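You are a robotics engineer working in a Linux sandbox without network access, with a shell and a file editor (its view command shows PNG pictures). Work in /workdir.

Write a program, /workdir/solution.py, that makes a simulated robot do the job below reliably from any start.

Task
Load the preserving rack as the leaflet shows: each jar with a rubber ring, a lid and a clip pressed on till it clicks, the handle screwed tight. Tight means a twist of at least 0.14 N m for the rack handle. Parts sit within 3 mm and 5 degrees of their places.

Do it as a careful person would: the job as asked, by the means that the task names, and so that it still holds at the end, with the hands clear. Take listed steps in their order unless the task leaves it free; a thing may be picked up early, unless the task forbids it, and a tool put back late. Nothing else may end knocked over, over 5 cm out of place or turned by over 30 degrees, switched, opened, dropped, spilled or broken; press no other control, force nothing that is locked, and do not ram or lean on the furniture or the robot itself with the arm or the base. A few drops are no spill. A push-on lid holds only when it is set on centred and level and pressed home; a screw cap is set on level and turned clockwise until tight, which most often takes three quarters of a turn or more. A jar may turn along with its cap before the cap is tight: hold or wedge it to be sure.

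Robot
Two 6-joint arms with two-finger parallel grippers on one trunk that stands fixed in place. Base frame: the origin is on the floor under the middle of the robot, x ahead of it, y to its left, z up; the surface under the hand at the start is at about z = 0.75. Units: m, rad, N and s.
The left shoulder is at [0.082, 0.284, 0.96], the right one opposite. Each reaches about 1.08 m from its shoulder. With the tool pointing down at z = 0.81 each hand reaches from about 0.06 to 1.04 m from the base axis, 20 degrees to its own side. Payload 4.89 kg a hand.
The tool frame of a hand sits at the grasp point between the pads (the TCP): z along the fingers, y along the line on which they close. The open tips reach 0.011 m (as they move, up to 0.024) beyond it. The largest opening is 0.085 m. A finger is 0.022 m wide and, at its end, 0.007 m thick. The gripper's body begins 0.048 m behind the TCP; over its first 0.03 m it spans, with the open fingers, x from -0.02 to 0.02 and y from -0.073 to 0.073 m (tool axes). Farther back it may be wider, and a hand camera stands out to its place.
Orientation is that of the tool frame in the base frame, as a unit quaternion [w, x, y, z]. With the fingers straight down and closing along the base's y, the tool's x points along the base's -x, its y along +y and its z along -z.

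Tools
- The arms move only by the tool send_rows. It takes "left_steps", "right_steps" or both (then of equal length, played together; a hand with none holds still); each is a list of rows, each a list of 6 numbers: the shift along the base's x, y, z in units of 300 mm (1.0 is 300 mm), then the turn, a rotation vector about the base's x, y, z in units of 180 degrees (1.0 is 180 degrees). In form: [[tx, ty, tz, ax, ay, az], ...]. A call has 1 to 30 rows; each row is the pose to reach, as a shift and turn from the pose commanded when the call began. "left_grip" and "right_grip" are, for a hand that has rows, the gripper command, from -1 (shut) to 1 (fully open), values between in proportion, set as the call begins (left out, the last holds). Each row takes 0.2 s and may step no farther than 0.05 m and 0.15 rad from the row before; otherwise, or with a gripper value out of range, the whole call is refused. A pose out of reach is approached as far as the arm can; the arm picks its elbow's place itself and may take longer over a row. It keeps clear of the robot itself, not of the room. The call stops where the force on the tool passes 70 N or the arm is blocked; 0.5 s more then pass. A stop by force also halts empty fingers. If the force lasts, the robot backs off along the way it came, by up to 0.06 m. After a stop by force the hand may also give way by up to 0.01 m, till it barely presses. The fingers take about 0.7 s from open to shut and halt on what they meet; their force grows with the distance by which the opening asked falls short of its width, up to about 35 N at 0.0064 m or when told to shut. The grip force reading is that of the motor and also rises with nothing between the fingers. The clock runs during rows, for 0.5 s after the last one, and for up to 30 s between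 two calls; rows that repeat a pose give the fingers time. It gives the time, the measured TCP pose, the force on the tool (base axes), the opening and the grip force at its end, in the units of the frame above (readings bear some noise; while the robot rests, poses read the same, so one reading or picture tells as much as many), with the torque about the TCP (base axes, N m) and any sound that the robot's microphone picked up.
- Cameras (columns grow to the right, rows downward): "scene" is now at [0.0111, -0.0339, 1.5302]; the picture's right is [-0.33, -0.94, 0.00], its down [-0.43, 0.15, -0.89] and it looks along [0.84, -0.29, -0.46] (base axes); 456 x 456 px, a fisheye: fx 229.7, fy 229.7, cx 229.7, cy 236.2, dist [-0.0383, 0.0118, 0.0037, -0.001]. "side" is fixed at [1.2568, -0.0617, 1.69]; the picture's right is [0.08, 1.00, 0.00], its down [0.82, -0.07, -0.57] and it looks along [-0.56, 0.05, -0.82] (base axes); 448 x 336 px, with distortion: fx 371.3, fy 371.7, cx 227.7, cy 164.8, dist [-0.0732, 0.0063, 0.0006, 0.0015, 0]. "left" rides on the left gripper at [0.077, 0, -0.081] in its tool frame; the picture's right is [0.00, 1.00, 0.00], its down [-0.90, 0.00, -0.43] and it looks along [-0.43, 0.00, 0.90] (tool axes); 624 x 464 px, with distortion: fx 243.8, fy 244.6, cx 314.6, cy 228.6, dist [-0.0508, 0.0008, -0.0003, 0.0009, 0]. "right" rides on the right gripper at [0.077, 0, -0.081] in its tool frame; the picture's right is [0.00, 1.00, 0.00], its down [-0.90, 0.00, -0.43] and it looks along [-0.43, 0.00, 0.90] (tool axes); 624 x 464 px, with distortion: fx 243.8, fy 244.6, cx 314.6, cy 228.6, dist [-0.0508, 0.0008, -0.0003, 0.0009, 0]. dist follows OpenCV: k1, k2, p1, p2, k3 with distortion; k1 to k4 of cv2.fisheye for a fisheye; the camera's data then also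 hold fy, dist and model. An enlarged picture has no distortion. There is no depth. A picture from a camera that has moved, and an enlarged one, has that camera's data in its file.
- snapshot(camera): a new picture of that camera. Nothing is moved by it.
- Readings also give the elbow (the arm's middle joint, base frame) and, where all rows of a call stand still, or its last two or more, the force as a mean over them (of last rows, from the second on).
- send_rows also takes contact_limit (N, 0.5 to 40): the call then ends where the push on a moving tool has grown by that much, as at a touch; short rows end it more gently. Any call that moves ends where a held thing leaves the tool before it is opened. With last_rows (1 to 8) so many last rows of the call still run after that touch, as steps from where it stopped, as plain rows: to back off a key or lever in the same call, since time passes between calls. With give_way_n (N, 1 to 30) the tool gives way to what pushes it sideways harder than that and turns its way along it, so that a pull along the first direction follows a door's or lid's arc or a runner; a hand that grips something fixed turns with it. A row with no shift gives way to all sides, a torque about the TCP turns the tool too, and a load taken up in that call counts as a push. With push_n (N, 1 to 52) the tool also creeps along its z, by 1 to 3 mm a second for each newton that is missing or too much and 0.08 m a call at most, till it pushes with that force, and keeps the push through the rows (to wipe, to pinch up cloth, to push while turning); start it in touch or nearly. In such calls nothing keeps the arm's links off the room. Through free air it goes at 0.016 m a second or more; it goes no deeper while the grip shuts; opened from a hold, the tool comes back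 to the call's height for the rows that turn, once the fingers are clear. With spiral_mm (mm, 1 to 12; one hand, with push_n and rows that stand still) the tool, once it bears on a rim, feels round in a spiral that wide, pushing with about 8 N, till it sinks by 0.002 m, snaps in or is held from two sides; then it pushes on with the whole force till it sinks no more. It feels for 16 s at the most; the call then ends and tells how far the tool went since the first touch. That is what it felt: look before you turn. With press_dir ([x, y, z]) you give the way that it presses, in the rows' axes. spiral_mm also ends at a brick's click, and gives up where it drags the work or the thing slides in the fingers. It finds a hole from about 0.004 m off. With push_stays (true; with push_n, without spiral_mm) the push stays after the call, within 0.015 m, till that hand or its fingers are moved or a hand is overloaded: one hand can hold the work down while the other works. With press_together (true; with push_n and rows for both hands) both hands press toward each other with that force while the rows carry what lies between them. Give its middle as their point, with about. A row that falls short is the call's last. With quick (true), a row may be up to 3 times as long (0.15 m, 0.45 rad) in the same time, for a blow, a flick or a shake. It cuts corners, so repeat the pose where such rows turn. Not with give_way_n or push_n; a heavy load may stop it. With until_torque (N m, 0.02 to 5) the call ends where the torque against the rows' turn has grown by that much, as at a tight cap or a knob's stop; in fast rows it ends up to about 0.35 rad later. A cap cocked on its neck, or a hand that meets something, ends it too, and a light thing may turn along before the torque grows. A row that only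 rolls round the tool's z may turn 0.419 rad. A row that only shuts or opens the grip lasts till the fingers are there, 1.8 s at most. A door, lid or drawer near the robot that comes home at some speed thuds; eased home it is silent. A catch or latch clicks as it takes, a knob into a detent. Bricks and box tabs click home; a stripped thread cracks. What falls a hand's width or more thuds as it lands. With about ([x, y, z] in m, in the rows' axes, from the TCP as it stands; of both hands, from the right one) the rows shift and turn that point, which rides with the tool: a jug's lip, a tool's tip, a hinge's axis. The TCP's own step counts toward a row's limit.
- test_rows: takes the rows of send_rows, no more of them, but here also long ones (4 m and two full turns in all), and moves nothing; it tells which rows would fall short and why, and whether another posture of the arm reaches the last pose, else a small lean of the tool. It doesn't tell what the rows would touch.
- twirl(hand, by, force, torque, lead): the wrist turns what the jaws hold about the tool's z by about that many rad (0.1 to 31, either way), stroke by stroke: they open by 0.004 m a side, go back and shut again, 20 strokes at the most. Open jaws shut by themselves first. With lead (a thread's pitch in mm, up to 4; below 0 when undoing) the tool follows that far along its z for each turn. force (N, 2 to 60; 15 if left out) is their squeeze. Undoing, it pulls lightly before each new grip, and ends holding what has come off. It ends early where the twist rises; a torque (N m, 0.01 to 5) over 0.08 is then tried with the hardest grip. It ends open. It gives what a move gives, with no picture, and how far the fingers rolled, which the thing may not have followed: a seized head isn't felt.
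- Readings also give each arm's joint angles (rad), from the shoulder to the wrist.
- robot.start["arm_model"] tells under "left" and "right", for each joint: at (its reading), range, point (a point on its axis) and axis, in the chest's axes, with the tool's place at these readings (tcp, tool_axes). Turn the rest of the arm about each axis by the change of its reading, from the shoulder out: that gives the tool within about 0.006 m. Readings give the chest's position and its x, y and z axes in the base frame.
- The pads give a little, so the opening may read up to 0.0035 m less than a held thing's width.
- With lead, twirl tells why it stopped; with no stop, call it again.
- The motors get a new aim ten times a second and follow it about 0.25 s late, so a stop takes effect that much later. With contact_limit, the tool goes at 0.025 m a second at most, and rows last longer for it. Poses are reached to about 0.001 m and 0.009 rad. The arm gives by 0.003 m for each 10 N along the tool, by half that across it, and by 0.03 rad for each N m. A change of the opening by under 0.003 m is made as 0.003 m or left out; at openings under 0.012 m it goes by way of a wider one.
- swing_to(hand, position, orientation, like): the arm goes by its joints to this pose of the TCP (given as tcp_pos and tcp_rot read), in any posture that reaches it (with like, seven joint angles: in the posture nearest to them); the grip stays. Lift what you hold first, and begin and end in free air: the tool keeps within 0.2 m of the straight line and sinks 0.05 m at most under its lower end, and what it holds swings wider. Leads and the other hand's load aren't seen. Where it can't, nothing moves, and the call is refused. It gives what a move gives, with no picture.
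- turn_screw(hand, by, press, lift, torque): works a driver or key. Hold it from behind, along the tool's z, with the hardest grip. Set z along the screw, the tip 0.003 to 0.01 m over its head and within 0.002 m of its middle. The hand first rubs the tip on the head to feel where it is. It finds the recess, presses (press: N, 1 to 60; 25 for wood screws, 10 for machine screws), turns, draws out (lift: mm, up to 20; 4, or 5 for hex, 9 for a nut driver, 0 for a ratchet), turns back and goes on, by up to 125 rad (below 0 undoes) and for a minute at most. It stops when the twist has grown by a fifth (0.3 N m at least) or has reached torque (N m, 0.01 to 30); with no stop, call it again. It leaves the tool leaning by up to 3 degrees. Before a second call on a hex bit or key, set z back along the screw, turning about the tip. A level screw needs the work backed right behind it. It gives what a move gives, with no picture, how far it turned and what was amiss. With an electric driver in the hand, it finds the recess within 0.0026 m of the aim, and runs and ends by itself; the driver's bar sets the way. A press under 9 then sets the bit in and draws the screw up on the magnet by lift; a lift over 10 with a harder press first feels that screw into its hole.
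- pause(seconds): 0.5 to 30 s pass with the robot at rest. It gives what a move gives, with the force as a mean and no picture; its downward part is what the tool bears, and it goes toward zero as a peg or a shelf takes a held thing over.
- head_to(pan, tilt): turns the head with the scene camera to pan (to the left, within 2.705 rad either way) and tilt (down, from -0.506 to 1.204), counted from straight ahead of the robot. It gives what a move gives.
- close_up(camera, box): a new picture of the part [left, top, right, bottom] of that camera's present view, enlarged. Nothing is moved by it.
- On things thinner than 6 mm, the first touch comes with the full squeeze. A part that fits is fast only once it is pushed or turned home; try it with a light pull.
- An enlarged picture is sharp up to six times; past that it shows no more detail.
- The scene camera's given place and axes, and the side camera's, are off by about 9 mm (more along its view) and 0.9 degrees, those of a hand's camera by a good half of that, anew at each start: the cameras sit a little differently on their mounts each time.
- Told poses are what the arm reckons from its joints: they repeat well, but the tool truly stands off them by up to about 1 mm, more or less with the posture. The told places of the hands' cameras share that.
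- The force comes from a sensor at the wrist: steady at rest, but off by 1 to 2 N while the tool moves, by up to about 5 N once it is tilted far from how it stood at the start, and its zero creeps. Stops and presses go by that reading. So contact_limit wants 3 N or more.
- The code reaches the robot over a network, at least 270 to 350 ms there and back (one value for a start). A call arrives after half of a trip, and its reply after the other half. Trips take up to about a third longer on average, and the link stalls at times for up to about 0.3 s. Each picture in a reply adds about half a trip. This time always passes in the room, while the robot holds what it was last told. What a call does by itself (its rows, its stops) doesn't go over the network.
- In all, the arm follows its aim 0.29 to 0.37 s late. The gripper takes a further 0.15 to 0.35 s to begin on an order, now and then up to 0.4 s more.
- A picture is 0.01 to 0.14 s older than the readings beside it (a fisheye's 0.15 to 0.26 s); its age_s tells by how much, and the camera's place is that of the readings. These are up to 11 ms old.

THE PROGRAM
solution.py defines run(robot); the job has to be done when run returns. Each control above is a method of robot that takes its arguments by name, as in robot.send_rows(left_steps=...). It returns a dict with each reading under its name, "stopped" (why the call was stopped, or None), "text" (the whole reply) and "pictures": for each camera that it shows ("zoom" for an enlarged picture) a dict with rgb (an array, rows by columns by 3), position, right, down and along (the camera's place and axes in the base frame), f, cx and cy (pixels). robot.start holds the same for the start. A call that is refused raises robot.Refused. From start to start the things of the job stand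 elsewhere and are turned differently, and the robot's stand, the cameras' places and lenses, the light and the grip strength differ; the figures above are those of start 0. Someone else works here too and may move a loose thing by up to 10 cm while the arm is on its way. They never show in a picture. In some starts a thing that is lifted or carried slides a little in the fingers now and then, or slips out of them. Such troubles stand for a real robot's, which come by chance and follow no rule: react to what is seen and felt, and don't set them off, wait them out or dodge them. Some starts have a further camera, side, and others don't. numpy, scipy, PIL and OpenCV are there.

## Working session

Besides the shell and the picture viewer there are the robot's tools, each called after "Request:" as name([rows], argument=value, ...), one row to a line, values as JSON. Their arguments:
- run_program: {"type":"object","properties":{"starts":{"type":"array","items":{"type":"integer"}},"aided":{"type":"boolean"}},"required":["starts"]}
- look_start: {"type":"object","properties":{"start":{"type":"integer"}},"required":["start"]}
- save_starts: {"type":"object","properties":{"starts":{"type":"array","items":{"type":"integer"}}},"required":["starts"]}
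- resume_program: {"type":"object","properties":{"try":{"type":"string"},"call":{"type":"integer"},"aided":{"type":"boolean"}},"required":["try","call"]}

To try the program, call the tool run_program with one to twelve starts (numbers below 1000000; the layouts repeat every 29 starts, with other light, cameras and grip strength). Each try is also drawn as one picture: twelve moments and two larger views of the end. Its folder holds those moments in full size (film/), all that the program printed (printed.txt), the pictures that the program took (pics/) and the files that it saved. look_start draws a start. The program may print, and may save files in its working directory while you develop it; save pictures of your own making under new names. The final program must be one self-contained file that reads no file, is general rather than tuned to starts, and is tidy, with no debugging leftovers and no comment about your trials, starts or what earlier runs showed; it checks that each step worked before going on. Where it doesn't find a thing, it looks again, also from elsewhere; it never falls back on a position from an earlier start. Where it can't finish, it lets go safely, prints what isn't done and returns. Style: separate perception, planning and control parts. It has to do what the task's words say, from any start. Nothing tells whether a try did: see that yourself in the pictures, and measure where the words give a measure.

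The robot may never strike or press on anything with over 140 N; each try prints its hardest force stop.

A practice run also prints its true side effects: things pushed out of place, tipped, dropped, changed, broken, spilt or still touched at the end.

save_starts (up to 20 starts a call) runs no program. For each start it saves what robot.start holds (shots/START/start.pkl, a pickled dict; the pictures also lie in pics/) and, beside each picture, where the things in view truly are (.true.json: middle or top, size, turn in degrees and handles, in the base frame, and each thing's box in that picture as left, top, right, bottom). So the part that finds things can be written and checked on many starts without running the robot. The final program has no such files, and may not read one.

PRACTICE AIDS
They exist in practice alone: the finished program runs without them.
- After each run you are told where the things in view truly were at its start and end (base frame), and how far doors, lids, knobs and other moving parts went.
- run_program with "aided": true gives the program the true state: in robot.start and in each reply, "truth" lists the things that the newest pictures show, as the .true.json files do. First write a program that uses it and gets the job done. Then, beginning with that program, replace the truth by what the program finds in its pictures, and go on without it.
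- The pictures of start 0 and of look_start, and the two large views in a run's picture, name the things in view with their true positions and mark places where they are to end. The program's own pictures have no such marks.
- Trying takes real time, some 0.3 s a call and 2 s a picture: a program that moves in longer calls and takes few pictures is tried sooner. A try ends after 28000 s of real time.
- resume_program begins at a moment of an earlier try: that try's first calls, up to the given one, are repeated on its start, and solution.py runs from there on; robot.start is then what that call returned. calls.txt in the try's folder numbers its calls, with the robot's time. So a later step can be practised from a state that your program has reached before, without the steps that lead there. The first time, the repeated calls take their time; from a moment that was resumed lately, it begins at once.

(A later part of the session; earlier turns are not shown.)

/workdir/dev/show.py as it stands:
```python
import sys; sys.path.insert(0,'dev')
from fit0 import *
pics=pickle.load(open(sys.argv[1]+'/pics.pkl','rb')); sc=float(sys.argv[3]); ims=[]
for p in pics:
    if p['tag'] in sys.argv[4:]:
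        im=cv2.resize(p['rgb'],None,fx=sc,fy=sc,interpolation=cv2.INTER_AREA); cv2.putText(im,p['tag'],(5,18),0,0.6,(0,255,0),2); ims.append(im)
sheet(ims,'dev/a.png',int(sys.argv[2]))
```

```bash
cd /workdir; cat runs/009_start16/log.txt runs/009_start22/log.txt | grep -v '^right\|^chest\|^head\|^left' | cut -c1-330;  python3 dev/show.py runs/009_start16 4 0.7 ringgrip ringheld ringdown ringon handle
```

```text
rail t 13.9 [0.8347, -0.3737, 0.7935] F [-0.1, -0.2, 2.0] T [0.03, 0.02, 0.01] w 0.0148 0.1 ['stopped in row 10 (right hand): the force on the tool changed by as much as']
grip t 17.3 [0.8347, -0.3737, 0.7936] F [0.4, 0.2, 1.1] T [-0.03, 0.06, 0.02] w 0.0068 46.3 []
lift t 20.2 [0.8348, -0.3731, 0.9303] F [-0.1, 0.1, 0.5] T [-0.01, -0.01, -0.01] w 0.0068 47.0 []
truth rubber ring [0.835, -0.349, 0.907] -90.0 0 [0.906, 0.909]
down 0 0 t 30.4 [0.8348, -0.0384, 0.8709] F [0.5, -0.8, 1.2] T [0.1, 0.11, 0.03] w 0.0068 46.8 ['stopped in row 14 (right hand): the force on the tool changed by as much as']
truth rubber ring [0.835, -0.015, 0.848] -89.0 0 [0.846, 0.85]
truth rubber ring [0.835, -0.015, 0.838] -90.0 0 [0.837, 0.84]
truth plum jar [0.835, -0.015, 0.804] -90.0 0 [0.762, 0.846]
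rail t 44.7 [0.7551, -0.3731, 0.7937] F [-0.4, -0.6, 1.0] T [0.08, -0.02, 0.04] w 0.0161 0.1 ['stopped in row 10 (right hand): the force on the tool changed by as much as']
grip t 48.1 [0.7551, -0.373, 0.7947] F [-0.5, -1.0, 1.2] T [0.14, -0.06, 0.01] w 0.0 38.0 []
lift t 51.0 [0.7554, -0.3732, 0.9292] F [-0.5, -0.4, 0.8] T [0.05, -0.06, 0.01] w 0.0 37.6 []
truth rubber ring [0.755, -0.352, 0.77] -91.0 0 [0.769, 0.772]
down 8 0 t 61.9 [0.7552, -0.0345, 0.8709] F [0.0, -0.4, 1.5] T [0.09, -0.02, 0.02] w 0.0 37.6 ['stopped in row 17 (right hand): the force on the tool changed by as much as']
truth rubber ring [0.835, -0.015, 0.838] -90.0 0 [0.837, 0.84]
truth rubber ring [0.835, -0.015, 0.838] -90.0 0 [0.837, 0.84]
truth plum jar [0.755, -0.015, 0.804] -90.0 0 [0.762, 0.846]
knob t 75.7 [0.6749, -0.1798, 0.8958] F [0.4, -0.5, 1.5] T [0.09, 0.06, 0.01] w 0.0281 47.1 []
lift t 77.8 [0.6751, -0.18, 0.9556] F [-0.3, 0.0, 0.3] T [0.01, -0.05, -0.01] w 0.0281 46.9 []
on stud t 85.2 [0.83, -0.1804, 0.913] F [-0.1, -0.3, 0.8] T [0.1, 0.0, 0.03] w 0.0281 46.6 ['stopped in row 9 (right hand): the force on the tool changed by as much as ']
twirl t 139.2 [0.8298, -0.18, 0.9108] F [0.0, -0.7, 0.3] T [0.1, 0.02, 0.02] w 0.0416 0.1 ['fingers rolled: 12.008', 'strokes: 6']
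]
fingers rolled: 12.008
strokes: 6
twirl t 185.2 [0.8301, -0.1803, 0.909] F [0.0, -0.7, 0.8] T [0.11, 0.02, 0.02] w 0.0416 0.1 ['fingers rolled: 12.008', 'strokes: 5']
]
fingers rolled: 12.008
strokes: 5
twirl t 210.0 [0.831, -0.1799, 0.9091] F [-0.1, -0.8, 0.2] T [0.13, 0.0, 0.01] w 0.0416 0.0 ['fingers rolled: 0.942', 'strokes: 3', 'stopped: the twist at the wrist rose to the torque asked for']
[0.13, 0.0, 0.01]
fingers rolled: 0.942
strokes: 3
stopped: the twist at the wrist rose to the torque asked for
rail t 15.4 [0.8348, -0.373, 0.7932] F [0.1, 0.5, 1.2] T [-0.07, 0.03, 0.02] w 0.0153 0.0 ['stopped in row 10 (right hand): the force on the tool changed by as much as']
grip t 18.9 [0.8347, -0.3731, 0.7942] F [0.2, 0.5, 0.0] T [-0.07, 0.02, 0.01] w 0.0 33.3 []
lift t 22.3 [0.8348, -0.3732, 0.9295] F [0.8, 0.1, -0.3] T [-0.01, 0.11, 0.0] w 0.0 32.7 []
truth rubber ring [0.834, -0.351, 0.77] -87.0 0 [0.769, 0.772]
down 0 0.0015 t 33.9 [0.8367, -0.0382, 0.8703] F [0.3, 0.3, 0.9] T [-0.04, 0.06, 0.02] w 0.0 33.2 ['stopped in row 15 (right hand): the force on the tool changed by as much as']
truth spring clip [0.843, 0.069, 0.769] 134.0 90 [0.762, 0.776]
truth spring clip [0.843, 0.069, 0.769] 134.0 90 [0.762, 0.776]
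truth plum jar [0.835, -0.015, 0.804] -90.0 0 [0.762, 0.846]
rail t 50.3 [0.7546, -0.3729, 0.7933] F [0.7, 0.0, 0.9] T [-0.01, 0.13, 0.02] w 0.0159 0.0 ['stopped in row 10 (right hand): the force on the tool changed by as much as']
grip t 53.9 [0.7554, -0.3734, 0.7932] F [1.0, 0.2, 0.2] T [-0.04, 0.14, 0.01] w 0.0069 42.3 []
lift t 57.3 [0.7541, -0.3728, 0.9302] F [0.1, -0.1, 0.1] T [0.02, 0.02, 0.02] w 0.0069 42.7 []
truth rubber ring [0.754, -0.349, 0.907] -90.0 0 [0.906, 0.909]
down 8 0.0015 t 69.3 [0.7568, -0.0348, 0.8713] F [0.1, 0.1, 1.1] T [0.02, 0.06, 0.01] w 0.0069 43.3 ['stopped in row 16 (right hand): the force on the tool changed by as much as']
truth rubber ring [0.757, -0.015, 0.847] -90.0 5 [0.842, 0.851]
truth rubber ring [0.755, -0.016, 0.838] -89.0 0 [0.837, 0.84]
truth plum jar [0.755, -0.015, 0.804] -90.0 0 [0.762, 0.846]
knob t 84.7 [0.6749, -0.1796, 0.8956] F [0.4, 0.3, 0.3] T [-0.03, 0.04, 0.02] w 0.0279 42.8 []
lift t 86.9 [0.675, -0.1797, 0.9562] F [1.1, 0.8, -1.7] T [-0.11, 0.15, 0.0] w 0.0279 42.8 []
on stud t 95.2 [0.8299, -0.18, 0.9128] F [-0.2, -0.1, -1.5] T [0.01, 0.05, 0.02] w 0.0279 43.2 ['stopped in row 8 (right hand): the force on the tool changed by as much as ']
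turn t 100.5 [0.8301, -0.1801, 0.9123] F [-0.5, 0.3, 3.1] T [-0.12, 0.16, 0.05] w 0.0279 42.4 []
2.536
turn t 115.2 [0.8299, -0.1801, 0.9098] F [-0.3, -0.4, 3.8] T [-0.04, 0.15, 0.04] w 0.0276 43.0 []
2.536
turn t 130.1 [0.8297, -0.1806, 0.9073] F [-5.5, -1.1, 4.5] T [0.08, 0.12, 0.04] w 0.0276 42.5 []
2.532
turn t 145.2 [0.8299, -0.1802, 0.9045] F [0.3, -0.3, 6.8] T [0.02, 0.21, 0.05] w 0.0279 42.7 []
2.538
turn t 159.8 [0.8302, -0.1801, 0.9016] F [0.0, -0.2, 3.7] T [0.02, 0.16, 0.03] w 0.0273 42.9 []
2.534
turn t 174.6 [0.83, -0.18, 0.899] F [0.1, 1.0, 4.2] T [-0.08, 0.13, 0.05] w 0.0276 42.9 []
2.534
```

View /workdir/dev/a.png

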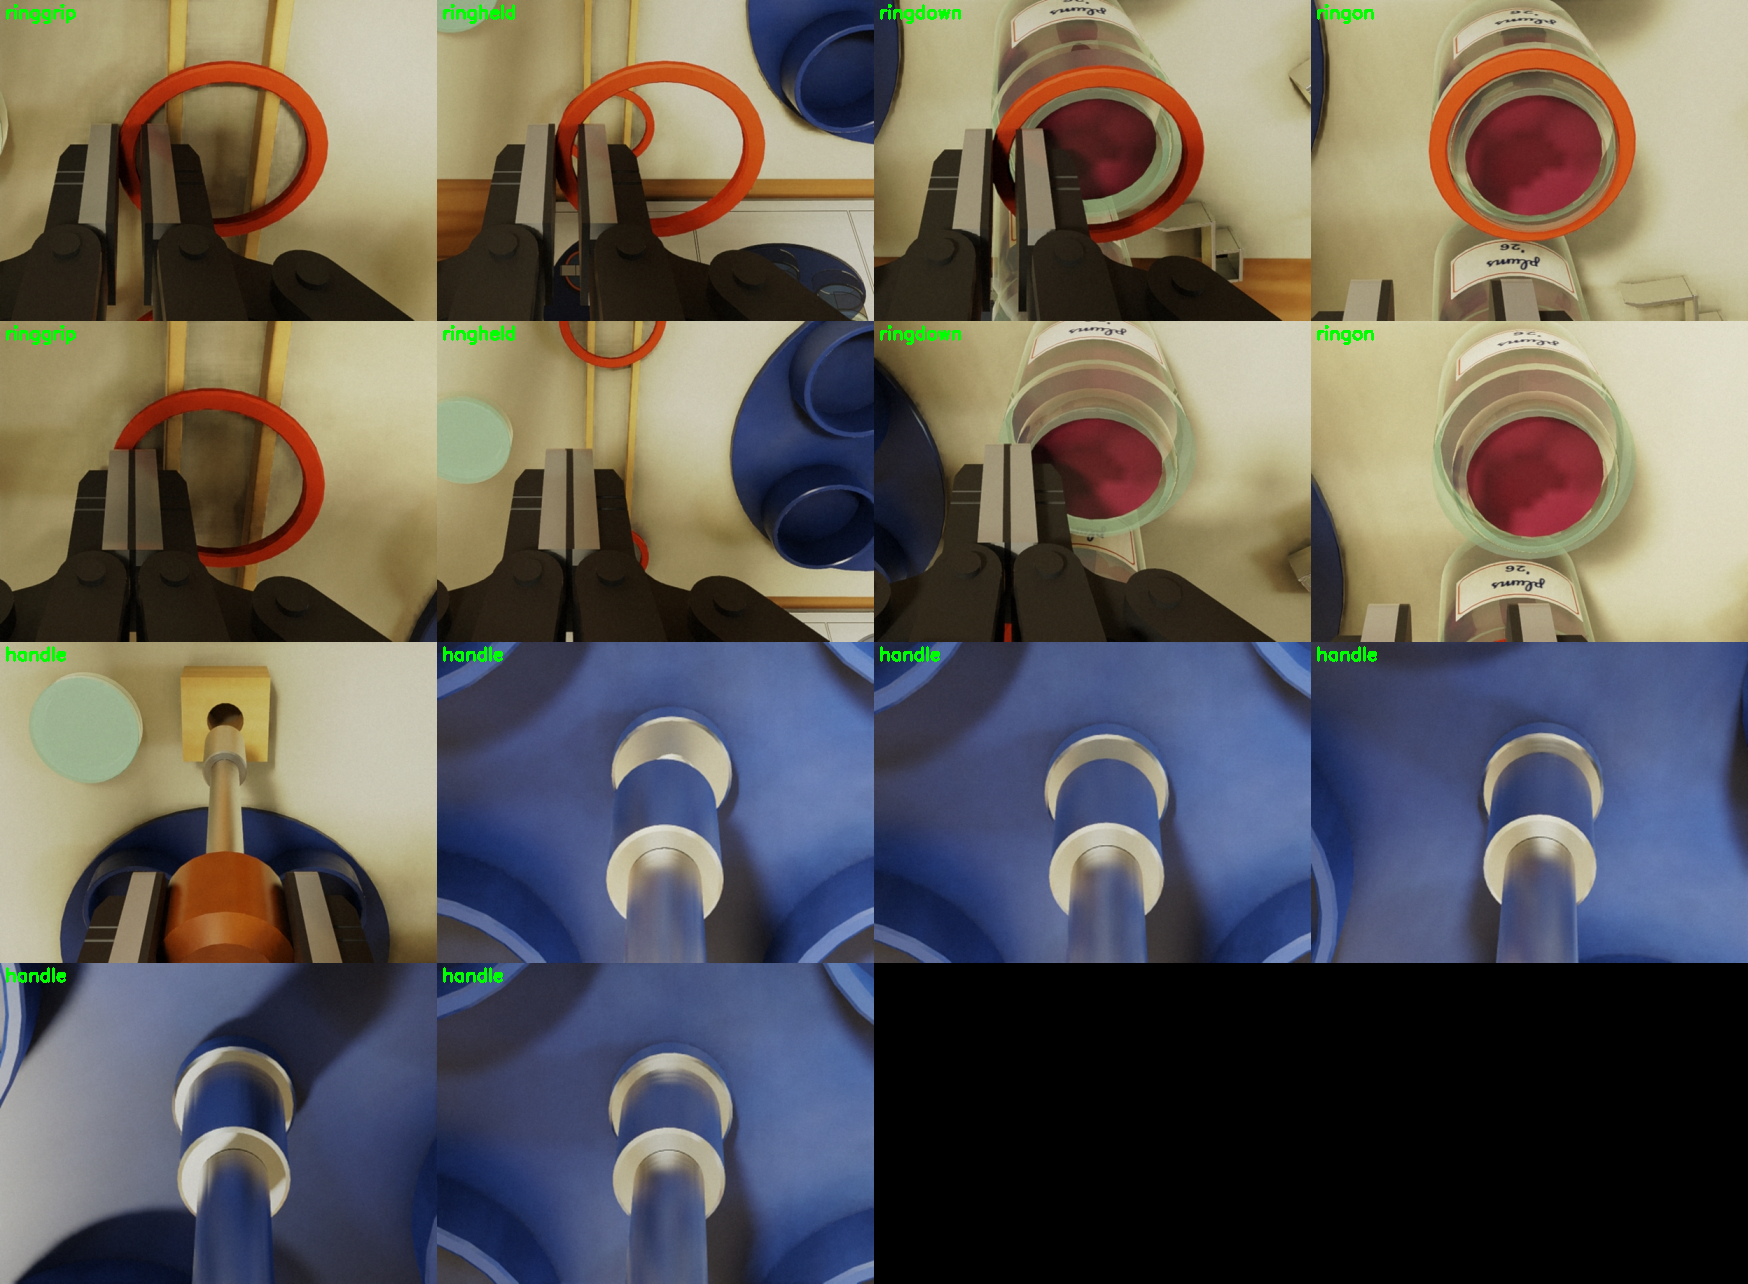

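```bash
cd /workdir && ls && ls dev runs && cat dev/lib0.py && cat dev/fit0.py
```

```text
dev
pics
runs
shots
solution.py
start0
dev:
a.png
b.png
ba0.py
ba1.py
cal2.py
cal3.py
cal4.py
fcal.py
fing.npy
fit0.py
h.png
j.png
lib0.py
m1.png
m2.png
mont.py
rackcal.pkl
show.py

runs:
003_start4
004_start0
005_start0
006_start0
006_start4
006_start9
007_start0
007_start13
007_start14
007_start23
007_start26
007_start3
008_start26
009_start16
009_start22
import numpy as np, pickle, cv2, time
from scipy.spatial.transform import Rotation as Rot
def R_of(q): return Rot.from_quat([q[1],q[2],q[3],q[0]]).as_matrix()
def q_of(R):
    q=Rot.from_matrix(R).as_quat(); return [float(q[3]),float(q[0]),float(q[1]),float(q[2])]
def rv(v): return Rot.from_rotvec(v).as_matrix()
DOWN=np.diag([-1.,1,-1])
def ori(yaw=0,pitch=0,roll=0):
    "yaw about base z, pitch: fingers lean away from the camera side (deg)"
    return rv([0,0,np.radians(yaw)])@rv([0,-np.radians(pitch),0])@rv([np.radians(roll),0,0])@DOWN
def proj(pic,P):
    P=np.atleast_2d(P)-pic['position']
    C=np.stack([P@pic['right'],P@pic['down'],P@pic['along']],1)
    x,y=C[:,0]/C[:,2],C[:,1]/C[:,2]
    if pic.get('model')=='radial':
        k1,k2,p1,p2,k3=pic['dist']; r2=x*x+y*y; s=1+k1*r2+k2*r2*r2
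        x,y=x*s+2*p1*x*y+p2*(r2+2*x*x),y*s+p1*(r2+2*y*y)+2*p2*x*y
    return np.stack([pic['f']*x+pic['cx'],pic.get('fy',pic['f'])*y+pic['cy']],1)
class Bot:
    def __init__(s,robot):
        s.r=robot; s.last=robot.start; s.pics=[]
    def pose(s,h): return np.array(s.last[h+'_tcp_pos']),R_of(s.last[h+'_tcp_rot'])
    def move(s,h,p=None,R=None,grip=None,step=0.04,hold=0,**kw):
        p0,R0=s.pose(h)
        p=p0 if p is None else np.array(p,float); R=R0 if R is None else R
        w=Rot.from_matrix(R@R0.T).as_rotvec(); d=p-p0
        n=int(min(30-hold,max(1,np.ceil(np.linalg.norm(d)/step),np.ceil(np.linalg.norm(w)/0.14))))
        rows=[list(map(float,np.r_[d/0.3,w/np.pi]*min(1,(i+1)/n))) for i in range(n+hold)]
        a={h+'_steps':rows}
        if grip is not None: a[h+'_grip']=float(grip/0.085*2-1)
        s.last=s.r.send_rows(**a,**kw); return s.last
    def snap(s,h,tag=''):
        r=s.r.snapshot(camera=h); p=dict(r['pictures'][h]); p.update(hand=h,tag=tag,read={k:v for k,v in s.last.items() if k not in('pictures','text')},truth=r.get('truth')); s.pics.append(p); s.full=p; return p
    def zoombox(s,h,box,tag=''):
        r=s.r.close_up(camera=h,box=[int(b) for b in box]); p=dict(r['pictures']['zoom']); p.update(hand=h,tag=tag,box=box,read={k:v for k,v in s.last.items() if k not in('pictures','text')}); s.pics.append(p); return p
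    def zoom(s,h,P,half,tag=''):
        pic=s.full; u,v=proj(pic,np.array(P))[0]
        d=(np.array(P)-pic['position'])@pic['along']; k=half/d*pic['f']
        return s.zoombox(h,[max(0,u-k*1.34),max(0,v-k),min(624,u+k*1.34),min(464,v+k)],tag)
    def save(s,name='pics.pkl'): pickle.dump(s.pics,open(name,'wb'))
    def say(s,h,tag=''):
        l=s.last; log(tag,'t',l['time'],l[h+'_tcp_pos'],'F',l[h+'_wrist_force'],'T',l[h+'_wrist_torque'],'w',l[h+'_gripper_width'],l[h+'_grip_force'],[x[:170] if not x.startswith('stopped in row') else x[:75] for x in l['text'].split('\n') if not x.startswith(('time','left','right','chest','head'))])
def log(*a):
    with open('log.txt','a') as f: print(*a,file=f)
def aim(target,R,dist,up=12):
    "tcp position so that the camera sees target `up` degrees above its axis"
    a=np.radians(25.5-up); d=R@np.array([-np.sin(a),0,np.cos(a)])
    return np.array(target)-dist*d-R@np.array([0.077,0,-0.0814])
def tip(w): return 0.011-0.044+np.sqrt(0.0575**2-(0.037-(0.0854-w)/2)**2)
def truth(b,name,near,cam='right'):
    T=b.r.snapshot(camera=cam)['truth']; T=T['things'] if isinstance(T,dict) else T
    T=[t for t in T if name in t['name']]; t=min(T,key=lambda t:np.linalg.norm(np.array(t['centre'])[:2]-near[:2])); log('truth',t['name'],t['centre'],t['yaw'],t['tilt'],t['foot_top_z']); return t

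def fing(b,h):
    b.snap(h,'fing'); b.zoombox(h,[150,240,290,344],'fingz'); b.zoombox(h,[340,240,480,344],'fingz'); b.zoombox(h,[140,200,490,460],'fingm')
from lib0 import *
np.set_printoptions(suppress=True,linewidth=170)
a=np.radians(25.5); MOUNT=np.array([[0,1,0],[-np.cos(a),0,-np.sin(a)],[-np.sin(a),0,np.cos(a)]]).T
CAM=np.array([0.077,0,-0.0814])
class V:
    def __init__(s,p,src='cam'):
        s.p=p; C=np.stack([p['right'],p['down'],p['along']],1); u,_,vt=np.linalg.svd(C); s.Rt=u@vt@MOUNT.T
        s.tcp=p['position']-s.Rt@CAM if src=='cam' else np.array(p['read'][p['hand']+'_tcp_pos'])
        s.img=cv2.GaussianBlur(p['rgb'].astype(np.float32),(0,0),0.7); s.setcal(np.zeros(6))
    def setcal(s,c): s.pos=s.tcp+s.Rt@(CAM+c[:3]); s.R=s.Rt@rv(c[3:6])@MOUNT
    def proj(s,P):
        q=dict(s.p); q.update(position=s.pos,right=s.R[:,0],down=s.R[:,1],along=s.R[:,2]); return proj(q,P)
    def ray(s,uv):
        p=s.p; uv=np.atleast_2d(uv); d=np.c_[(uv[:,0]-p['cx'])/p['f'],(uv[:,1]-p['cy'])/p['f'],np.ones(len(uv))]@s.R.T; return d/np.linalg.norm(d,axis=1)[:,None]
    def onz(s,uv,z): d=s.ray(uv); return s.pos+d*((z-s.pos[2])/d[:,2:])
def circle(c,r,n=60,R=np.eye(3)):
    a=np.arange(n)*2*np.pi/n; o=np.c_[np.cos(a),np.sin(a),0*a]@R.T; t=np.c_[-np.sin(a),np.cos(a),0*a]@R.T
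    return np.array(c)+r*o,t,o
def line(a,b,n=12):
    a,b=np.array(a,float),np.array(b,float); s=(np.arange(n)+.5)/n; t=(b-a)/np.linalg.norm(b-a); return a+s[:,None]*(b-a),np.tile(t,(n,1))
def search(v,P,T,rng,thr=2.5):
    uv=v.proj(P); t=v.proj(P+T*1e-4)-uv; t/=np.linalg.norm(t,axis=1)[:,None]+1e-12; n=np.c_[-t[:,1],t[:,0]]
    s=np.arange(-rng-1.5,rng+1.51,0.5); prof=0
    for k in(-1.5,0,1.5):
        m=(uv[:,None]+s[None,:,None]*n[:,None]+k*t[:,None]).astype(np.float32)
        prof=prof+cv2.remap(v.img,m[...,0],m[...,1],cv2.INTER_CUBIC,borderMode=cv2.BORDER_REPLICATE)/3
    g=np.linalg.norm(prof[:,2:]-prof[:,:-2],axis=2); s=s[1:-1]
    pk=(g[:,1:-1]>=g[:,:-2])&(g[:,1:-1]>g[:,2:])&(g[:,1:-1]>thr); sc=np.sqrt(g[:,1:-1])*pk*np.exp(-0.5*(s[1:-1]/(rng*0.6))**2)
    k=sc.argmax(1)+1; i=np.arange(len(P)); den=g[i,k-1]-2*g[i,k]+g[i,k+1]
    off=s[k]+0.5*0.5*(g[i,k-1]-g[i,k+1])/np.minimum(den,-1e-6)
    H,W=v.img.shape[:2]; ok=(sc.max(1)>0)&(uv[:,0]>3)&(uv[:,0]<W-4)&(uv[:,1]>3)&(uv[:,1]<H-4)
    return uv+off[:,None]*n,n,ok
def fit(views,model,x,scale,rngs,prior=None,free=None):
    "model(x,i,view)->P,T,valid (it may set the view's calibration)"
    x=np.array(x,float); scale=np.array(scale,float); free=np.arange(len(x)) if free is None else np.array(free); x00=x.copy()
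    for rng in rngs:
        obs=[]
        for i,v in enumerate(views):
            P,T,ok=model(x,i,v); q,n,ok2=search(v,P,T,rng); obs.append((q,n,ok&ok2))
        def res(x):
            out=[]
            for i,(v,(q,n,ok)) in enumerate(zip(views,obs)):
                P=model(x,i,v)[0][ok]; out.append(np.sum((v.proj(P)-q[ok])*n[ok],1) if ok.any() else [])
            return np.concatenate(out)
        r=res(x); J=np.stack([(res(x+np.eye(len(x))[k]*scale[k]*1e-3)-r)/1e-3 for k in free],1); d=np.zeros(len(free))
        for it in range(8):
            e=r+J@d; w=1/(1+(e/max(0.3,rng*0.25))**2); pw=np.full(len(free),1e-3) if prior is None else np.array(prior)[free]
            Hs=J.T@(J*w[:,None])+np.diag(pw); d=-np.linalg.solve(Hs,J.T@(w*r)+pw*((x-x00)/scale)[free])
        x[free]+=d*scale[free]
    r=res(x); return x,r,np.sqrt(np.diag(np.linalg.inv(Hs)))*0.3*scale[free]
def draw(views,model,x,out,cols=3,sc=1):
    ims=[]
    for i,v in enumerate(views):
        P,T,ok=model(x,i,v); im=cv2.resize(v.p['rgb'],None,fx=sc,fy=sc,interpolation=cv2.INTER_CUBIC)
        for u in v.proj(P[ok]): cv2.circle(im,(int((u[0]+.5)*sc*16-8),int((u[1]+.5)*sc*16-8)),16,(0,255,0),-1,cv2.LINE_AA,4)
        ims.append(im)
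    sheet(ims,out,cols)
def sheet(ims,out,cols):
    h=max(i.shape[0] for i in ims); w=max(i.shape[1] for i in ims); W=np.zeros((h*((len(ims)+cols-1)//cols),w*cols,3),np.uint8)
    for k,i in enumerate(ims): W[k//cols*h:k//cols*h+i.shape[0],k%cols*w:k%cols*w+i.shape[1]]=i
    cv2.imwrite(out,W[...,::-1])
```

```bash
cd /workdir && cat dev/cal4.py && cat dev/fcal.py && cat dev/show.py && cat solution.py | head -150
```

```text
import sys; sys.path.insert(0,'dev')
from fit0 import *
rc=pickle.load(open('dev/rackcal.pkl','rb'))
names='xa d1 d2 zr zt dy xt zt2 xp zp yp xp2 slope zs xs'.split()
G0=np.array([11,43.6,48.8,-27.5,10.8,42.6,11,7.5,7.8,-48,15.8,0,0,0,0])/1000
def fingers(g):
    xa,d1,d2,zr,zt,dy,xt,zt2,xp,zp,yp,xp2,sl,zs,xs=g; L=[]
    for s in(-1,1):
        L+=[line([xa,s*(d1+sl),zr+.002],[xa,s*d1,0.005],24),line([xa,s*(d2+sl),zr+.002],[xa,s*d2,0.005],24),line([xa,s*(d1+.0008),zr],[xa,s*(d2-.0008),zr],8),
            line([-0.005,s*dy,zt],[0.005,s*dy,zt],10),line([-xa+xs,s*(dy+sl),-0.02],[-xa+xs,s*dy,0.005],16),line([xt,s*(d1+.0005),zt2],[xt,s*(d2-.0008),zt2],8),
            line([xp,s*0.006,zp],[xp,s*(yp-.001),zp],12),line([xp-.0005,s*yp,zp],[xp-.006,s*(yp+xp2),zp],8)]
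    return np.concatenate([l[0] for l in L]),np.concatenate([l[1] for l in L]),np.concatenate([np.full(len(l[0]),k%8) for k,l in enumerate(L)])
def field(v,sig):
    g=np.log(v.img.mean(2)+8); gx=cv2.Sobel(g,cv2.CV_32F,1,0)/8; gy=cv2.Sobel(g,cv2.CV_32F,0,1)/8
    m=gx*gx+gy*gy+0.04**2
    return cv2.GaussianBlur(np.dstack([(gx*gx-gy*gy)/m,2*gx*gy/m]),(0,0),sig)
def coarse(v,g):
    P,T,_=fingers(g); P=P[::2];T=T[::2]; Z=field(v,2.0); best=(-1,None)
    W=v.tcp+P@v.Rt.T; v.setcal(np.zeros(6)); uv=v.proj(W); t=v.proj(W+T@v.Rt.T*1e-4)-uv; a=2*np.arctan2(t[:,0],-t[:,1]); dirs=np.c_[np.cos(a),np.sin(a)]
    r=np.arange(-15,15.1,0.75)/1000; D=np.stack(np.meshgrid(r,r,r),-1).reshape(-1,3)
    C=((P-CAM)@MOUNT).astype(np.float32)[None]-(D@MOUNT).astype(np.float32)[:,None]
    u=np.clip(C[...,0]/C[...,2]*v.p['f']+v.p['cx']+.5,0,Z.shape[1]-1).astype(int); w=np.clip(C[...,1]/C[...,2]*v.p['f']+v.p['cy']+.5,0,Z.shape[0]-1).astype(int)
    sc=np.einsum('dnk,nk->d',Z[w,u],dirs)/len(P); k=sc.argmax(); return D[k],sc[k]
if __name__=='__main__':
  views=[];own=[];keys=[];X=[]
  for s in(0,3,13,14,23,26):
    pics=pickle.load(open(f'runs/007_start{s}/pics.pkl','rb'))
    for h in('right','left'):
        vs=[V(p) for p in pics if p['hand']==h and p['tag'] in('fingm','fingz')]
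        d,sc=coarse(vs[2],G0); print(s,h,(d*1000).round(1),round(sc,2),(rc[s,h,'cam'][:3]*1000).round(1))
        def m1(x,i,v):
            v.setcal(x); P,T,_=fingers(G0); return v.tcp+P@v.Rt.T,T@v.Rt.T,np.ones(len(P),bool)
        x,r,_=fit(vs[2:],m1,np.r_[d,0,0,0],[.001]*3+[.002]*3,[6,4,3],prior=[.01]*3+[.3]*3)
        views+=vs; own+=[len(keys)]*3; keys.append((s,h)); X.append(x)
  n=len(keys); ng=len(G0)
  def model(x,i,v):
    v.setcal(x[ng+6*own[i]:ng+6*own[i]+6]); P,T,_=fingers(x[:ng]); return v.tcp+P@v.Rt.T,T@v.Rt.T,np.ones(len(P),bool)
  x=np.r_[G0,np.concatenate([rc[s,h,'cam'] for s,h in keys])]; xs=np.r_[G0,np.concatenate(X)]
  import fit0
  sc=np.r_[[.001]*ng,np.tile([.001]*3+[.002]*3,n)]
  free=[k for k in range(len(x)) if k>=ng or names[k] not in('zs','xt')]
  # start from the finger fit, pull weakly to it; then regauge against the rack calibrations
  x,r,sd=fit(views,model,xs,sc,[8,6,4,3,2],prior=np.r_[[.3]*ng,np.tile([.05]*3+[.05]*3,n)],free=free)
  print(dict(zip(names,(x[:ng]*1000).round(2))),np.median(np.abs(r)))
  E=[]
  for k,(s,h) in enumerate(keys):
    c=x[ng+6*k:ng+6*k+6]; e=c-rc[s,h,'cam']; E.append(np.r_[e[:3]*1000,np.degrees(e[3:])]); print(s,h[0],(c[:3]*1000).round(2),np.degrees(c[3:]).round(2),'diff',E[-1].round(2))
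  print(np.mean(E,0).round(2),np.std(E,0).round(2))
  np.save('dev/fing.npy',x)
  draw(views[:3]+views[-3:],lambda x,i,v:model(x,i if i<3 else len(views)-6+i,v),x,'dev/a.png',3)
from cal4 import *
GF=np.load('dev/fing.npy')[:len(G0)]
BIAS=np.r_[-0.78e-3,0,0.24e-3,0,np.radians(0.30),0]
def fingercal(pics,h):
    vs=[V(p) for p in pics if p['hand']==h and p['tag'] in('fingm','fingz')][:3]
    d,sc=coarse(vs[2],GF)
    def m1(x,i,v):
        v.setcal(x); P,T,_=fingers(GF); return v.tcp+P@v.Rt.T,T@v.Rt.T,np.ones(len(P),bool)
    x,r,_=fit(vs[2:],m1,np.r_[d,0,0,0],[.001]*3+[.002]*3,[6,4,3],prior=[.01]*3+[.3]*3)
    x,r,_=fit(vs,m1,x,[.001]*3+[.002]*3,[6,4,3,2])
    return x-BIAS
def load(run):
    pics=pickle.load(open(run+'/pics.pkl','rb')); cal={h:fingercal(pics,h) for h in set(p['hand'] for p in pics if p['tag']=='fingm')}
    vs=[V(p) for p in pics]
    for v in vs: v.setcal(cal[v.p['hand']])
    return vs,cal
def rectify(v,o,ex,ey,w,h,res):
    a,b=np.meshgrid(np.arange(-w,w,res),np.arange(h,-h,-res)); P=np.array(o)+a.reshape(-1,1)*np.array(ex)+b.reshape(-1,1)*np.array(ey)
    uv=v.proj(P).reshape(*a.shape,2).astype(np.float32); return cv2.remap(v.p['rgb'],uv[...,0],uv[...,1],cv2.INTER_CUBIC)
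def grid(im,w,h,res,step):
    im=im.copy(); o=im.copy()
    for t in np.arange(-np.floor(w/step)*step,w,step):
        x=int(round((t+w)/res)); cv2.line(o,(x,0),(x,im.shape[0]),(0,255,255),1); cv2.putText(im,f'{t*1000:.0f}',(x+1,12),0,0.38,(255,255,255),1)
    for t in np.arange(-np.floor(h/step)*step,h,step):
        y=int(round((h-t)/res)); cv2.line(o,(0,y),(im.shape[1],y),(0,255,255),1); cv2.putText(im,f'{t*1000:.0f}',(1,y-1),0,0.38,(255,255,255),1)
    return cv2.addWeighted(im,0.7,o,0.3,0)
import sys; sys.path.insert(0,'dev')
from fit0 import *
pics=pickle.load(open(sys.argv[1]+'/pics.pkl','rb')); sc=float(sys.argv[3]); ims=[]
for p in pics:
    if p['tag'] in sys.argv[4:]:
        im=cv2.resize(p['rgb'],None,fx=sc,fy=sc,interpolation=cv2.INTER_AREA); cv2.putText(im,p['tag'],(5,18),0,0.6,(0,255,0),2); ims.append(im)
sheet(ims,'dev/a.png',int(sys.argv[2]))
import numpy as np, pickle, cv2, time
from scipy.spatial.transform import Rotation as Rot
def R_of(q): return Rot.from_quat([q[1],q[2],q[3],q[0]]).as_matrix()
def q_of(R):
    q=Rot.from_matrix(R).as_quat(); return [float(q[3]),float(q[0]),float(q[1]),float(q[2])]
def rv(v): return Rot.from_rotvec(v).as_matrix()
DOWN=np.diag([-1.,1,-1])
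def ori(yaw=0,pitch=0,roll=0):
    "yaw about base z, pitch: fingers lean away from the camera side (deg)"
    return rv([0,0,np.radians(yaw)])@rv([0,-np.radians(pitch),0])@rv([np.radians(roll),0,0])@DOWN
def proj(pic,P):
    P=np.atleast_2d(P)-pic['position']
    C=np.stack([P@pic['right'],P@pic['down'],P@pic['along']],1)
    x,y=C[:,0]/C[:,2],C[:,1]/C[:,2]
    if pic.get('model')=='radial':
        k1,k2,p1,p2,k3=pic['dist']; r2=x*x+y*y; s=1+k1*r2+k2*r2*r2
        x,y=x*s+2*p1*x*y+p2*(r2+2*x*x),y*s+p1*(r2+2*y*y)+2*p2*x*y
    return np.stack([pic['f']*x+pic['cx'],pic.get('fy',pic['f'])*y+pic['cy']],1)
class Bot:
    def __init__(s,robot):
        s.r=robot; s.last=robot.start; s.pics=[]
    def pose(s,h): return np.array(s.last[h+'_tcp_pos']),R_of(s.last[h+'_tcp_rot'])
    def move(s,h,p=None,R=None,grip=None,step=0.04,hold=0,**kw):
        p0,R0=s.pose(h)
        p=p0 if p is None else np.array(p,float); R=R0 if R is None else R
        w=Rot.from_matrix(R@R0.T).as_rotvec(); d=p-p0
        n=int(min(30-hold,max(1,np.ceil(np.linalg.norm(d)/step),np.ceil(np.linalg.norm(w)/0.14))))
        rows=[list(map(float,np.r_[d/0.3,w/np.pi]*min(1,(i+1)/n))) for i in range(n+hold)]
        a={h+'_steps':rows}
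        if grip is not None: a[h+'_grip']=float(grip/0.085*2-1)
        s.last=s.r.send_rows(**a,**kw); return s.last
    def snap(s,h,tag=''):
        r=s.r.snapshot(camera=h); p=dict(r['pictures'][h]); p.update(hand=h,tag=tag,read={k:v for k,v in s.last.items() if k not in('pictures','text')},truth=r.get('truth')); s.pics.append(p); s.full=p; return p
    def zoombox(s,h,box,tag=''):
        r=s.r.close_up(camera=h,box=[int(b) for b in box]); p=dict(r['pictures']['zoom']); p.update(hand=h,tag=tag,box=box,read={k:v for k,v in s.last.items() if k not in('pictures','text')}); s.pics.append(p); return p
    def zoom(s,h,P,half,tag=''):
        pic=s.full; u,v=proj(pic,np.array(P))[0]
        d=(np.array(P)-pic['position'])@pic['along']; k=half/d*pic['f']
        return s.zoombox(h,[max(0,u-k*1.34),max(0,v-k),min(624,u+k*1.34),min(464,v+k)],tag)
    def save(s,name='pics.pkl'): pickle.dump(s.pics,open(name,'wb'))
    def say(s,h,tag=''):
        l=s.last; log(tag,'t',l['time'],l[h+'_tcp_pos'],'F',l[h+'_wrist_force'],'T',l[h+'_wrist_torque'],'w',l[h+'_gripper_width'],l[h+'_grip_force'],[x[:170] if not x.startswith('stopped in row') else x[:75] for x in l['text'].split('\n') if not x.startswith(('time','left','right','chest','head'))])
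def log(*a):
    with open('log.txt','a') as f: print(*a,file=f)
def aim(target,R,dist,up=12):
    "tcp position so that the camera sees target `up` degrees above its axis"
    a=np.radians(25.5-up); d=R@np.array([-np.sin(a),0,np.cos(a)])
    return np.array(target)-dist*d-R@np.array([0.077,0,-0.0814])
def tip(w): return 0.011-0.044+np.sqrt(0.0575**2-(0.037-(0.0854-w)/2)**2)
def truth(b,name,near,cam='right'):
    T=b.r.snapshot(camera=cam)['truth']; T=T['things'] if isinstance(T,dict) else T
    T=[t for t in T if name in t['name']]; t=min(T,key=lambda t:np.linalg.norm(np.array(t['centre'])[:2]-near[:2])); log('truth',t['name'],t['centre'],t['yaw'],t['tilt'],t['foot_top_z']); return t

def fing(b,h):
    b.snap(h,'fing'); b.zoombox(h,[150,240,290,344],'fingz'); b.zoombox(h,[340,240,480,344],'fingz'); b.zoombox(h,[140,200,490,460],'fingm')
def run(robot):
    b=Bot(robot); L,R='left','right'; D=ori()
    var=0 if robot.start['truth'] and any(abs(t['centre'][0]-0.576)<0.01 and 'jar' in t['name'] for t in (robot.start['truth']['things'] if isinstance(robot.start['truth'],dict) else robot.start['truth'])) else 1
    b.move(L,[0.45,0.45,1.1],D); b.move(R,[0.5,-0.4,0.95],D,hold=2); fing(b,R)
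    for k,(rx,jx) in enumerate(((0.835,0.835),(0.755,0.755))):
        tilt,off=[[(0,0),(8,0)],[(0,0.0015),(8,0.0015)]][var][k]
        G=np.array([rx,-0.35,0.7705]); P=G+[0,-0.0232,0]
        b.move(R,[P[0],P[1],0.9],D,grip=0.015,hold=2); b.move(R,[P[0],P[1],0.80],D,hold=1)
        b.move(R,[P[0],P[1],0.789],D,step=0.001,contact_limit=3); b.say(R,'rail')
        p,_=b.pose(R); b.move(R,p+[0,0,0.0006],D); b.move(R,grip=0,hold=4); b.say(R,'grip'); b.snap(R); b.zoom(R,G,0.04,'ringgrip')
        p,Q=b.pose(R); off_t=Q.T@(G-p)
        b.move(R,[P[0],P[1],0.93],D,hold=2); b.say(R,'lift'); b.snap(R); b.zoom(R,b.pose(R)[0]+Q@off_t,0.04,'ringheld'); truth(b,'ring',G)
        J=np.array([jx+off,-0.015,0.846]); Q=ori(0,0,-tilt)
        b.move(R,J+[0,0,0.06]-Q@off_t,Q); b.move(R,J+[0,0,0.012]-Q@off_t,Q,hold=2); b.snap(R); b.zoom(R,J,0.04,'ringhover')
        b.move(R,J+[0,0,-0.008]-Q@off_t,Q,step=0.001,contact_limit=3); b.say(R,f'down {tilt} {off}'); b.snap(R); b.zoom(R,J,0.04,'ringdown'); truth(b,'ring',J)
        b.move(R,grip=0.016,hold=4); p,_=b.pose(R); b.move(R,p+[0,0,0.07],D,hold=2); b.snap(R); b.zoom(R,J,0.04,'ringon'); truth(b,'ring',J); truth(b,'jar',J)
    # handle
    Hd=np.array([0.675,-0.18,0.872+tip(0.028)]); S=np.array([0.83,-0.18,Hd[2]])
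    b.move(R,Hd+[0,0,0.1],D,grip=0.045); b.move(R,Hd,D,step=0.02,hold=2); b.move(R,grip=0,hold=4); b.say(R,'knob')
    b.move(R,Hd+[0,0,0.06],D,step=0.02,hold=2); b.say(R,'lift'); b.snap(R); b.zoom(R,Hd-[0,0,0.02],0.05,'handle')
    b.move(R,S+[0,0,0.06],D); b.move(R,S+[0,0,0.03],D,hold=2); b.snap(R); b.zoom(R,[0.83,-0.18,0.79],0.025,'handle')
    b.move(R,S+[var*0.001,0,0.0],D,step=0.002,contact_limit=4); b.say(R,'on stud'); b.snap(R); b.zoom(R,[0.83,-0.18,0.78],0.025,'handle')
    if var==0:
      for k in range(3):
        b.last=robot.twirl(hand=R,by=12.0,force=30,torque=0.2,lead=1.25); b.say(R,'twirl'); log(b.last['text'][-400:]); b.snap(R); b.zoom(R,[0.83,-0.18,0.78],0.025,'handle')
    else:
      for k in range(6):
        p,Q=b.pose(R)
        rows=[[0,0,0,0,0,-0.15*(i+1)/np.pi] for i in range(16)]
        b.last=robot.send_rows(right_steps=rows,push_n=5,until_torque=0.22); b.say(R,'turn'); log(b.last['right_joint angles'][6])
        b.move(R,grip=0.042,hold=3); b.move(R,None,D); b.snap(R); b.zoom(R,[0.83,-0.18,0.78],0.025,'handle'); b.move(R,grip=0,hold=3)
      b.move(R,grip=0.042,hold=3)
    p,_=b.pose(R); b.move(R,p+[0,0,0.08],hold=2); b.snap(R,'end')
    b.save()
```

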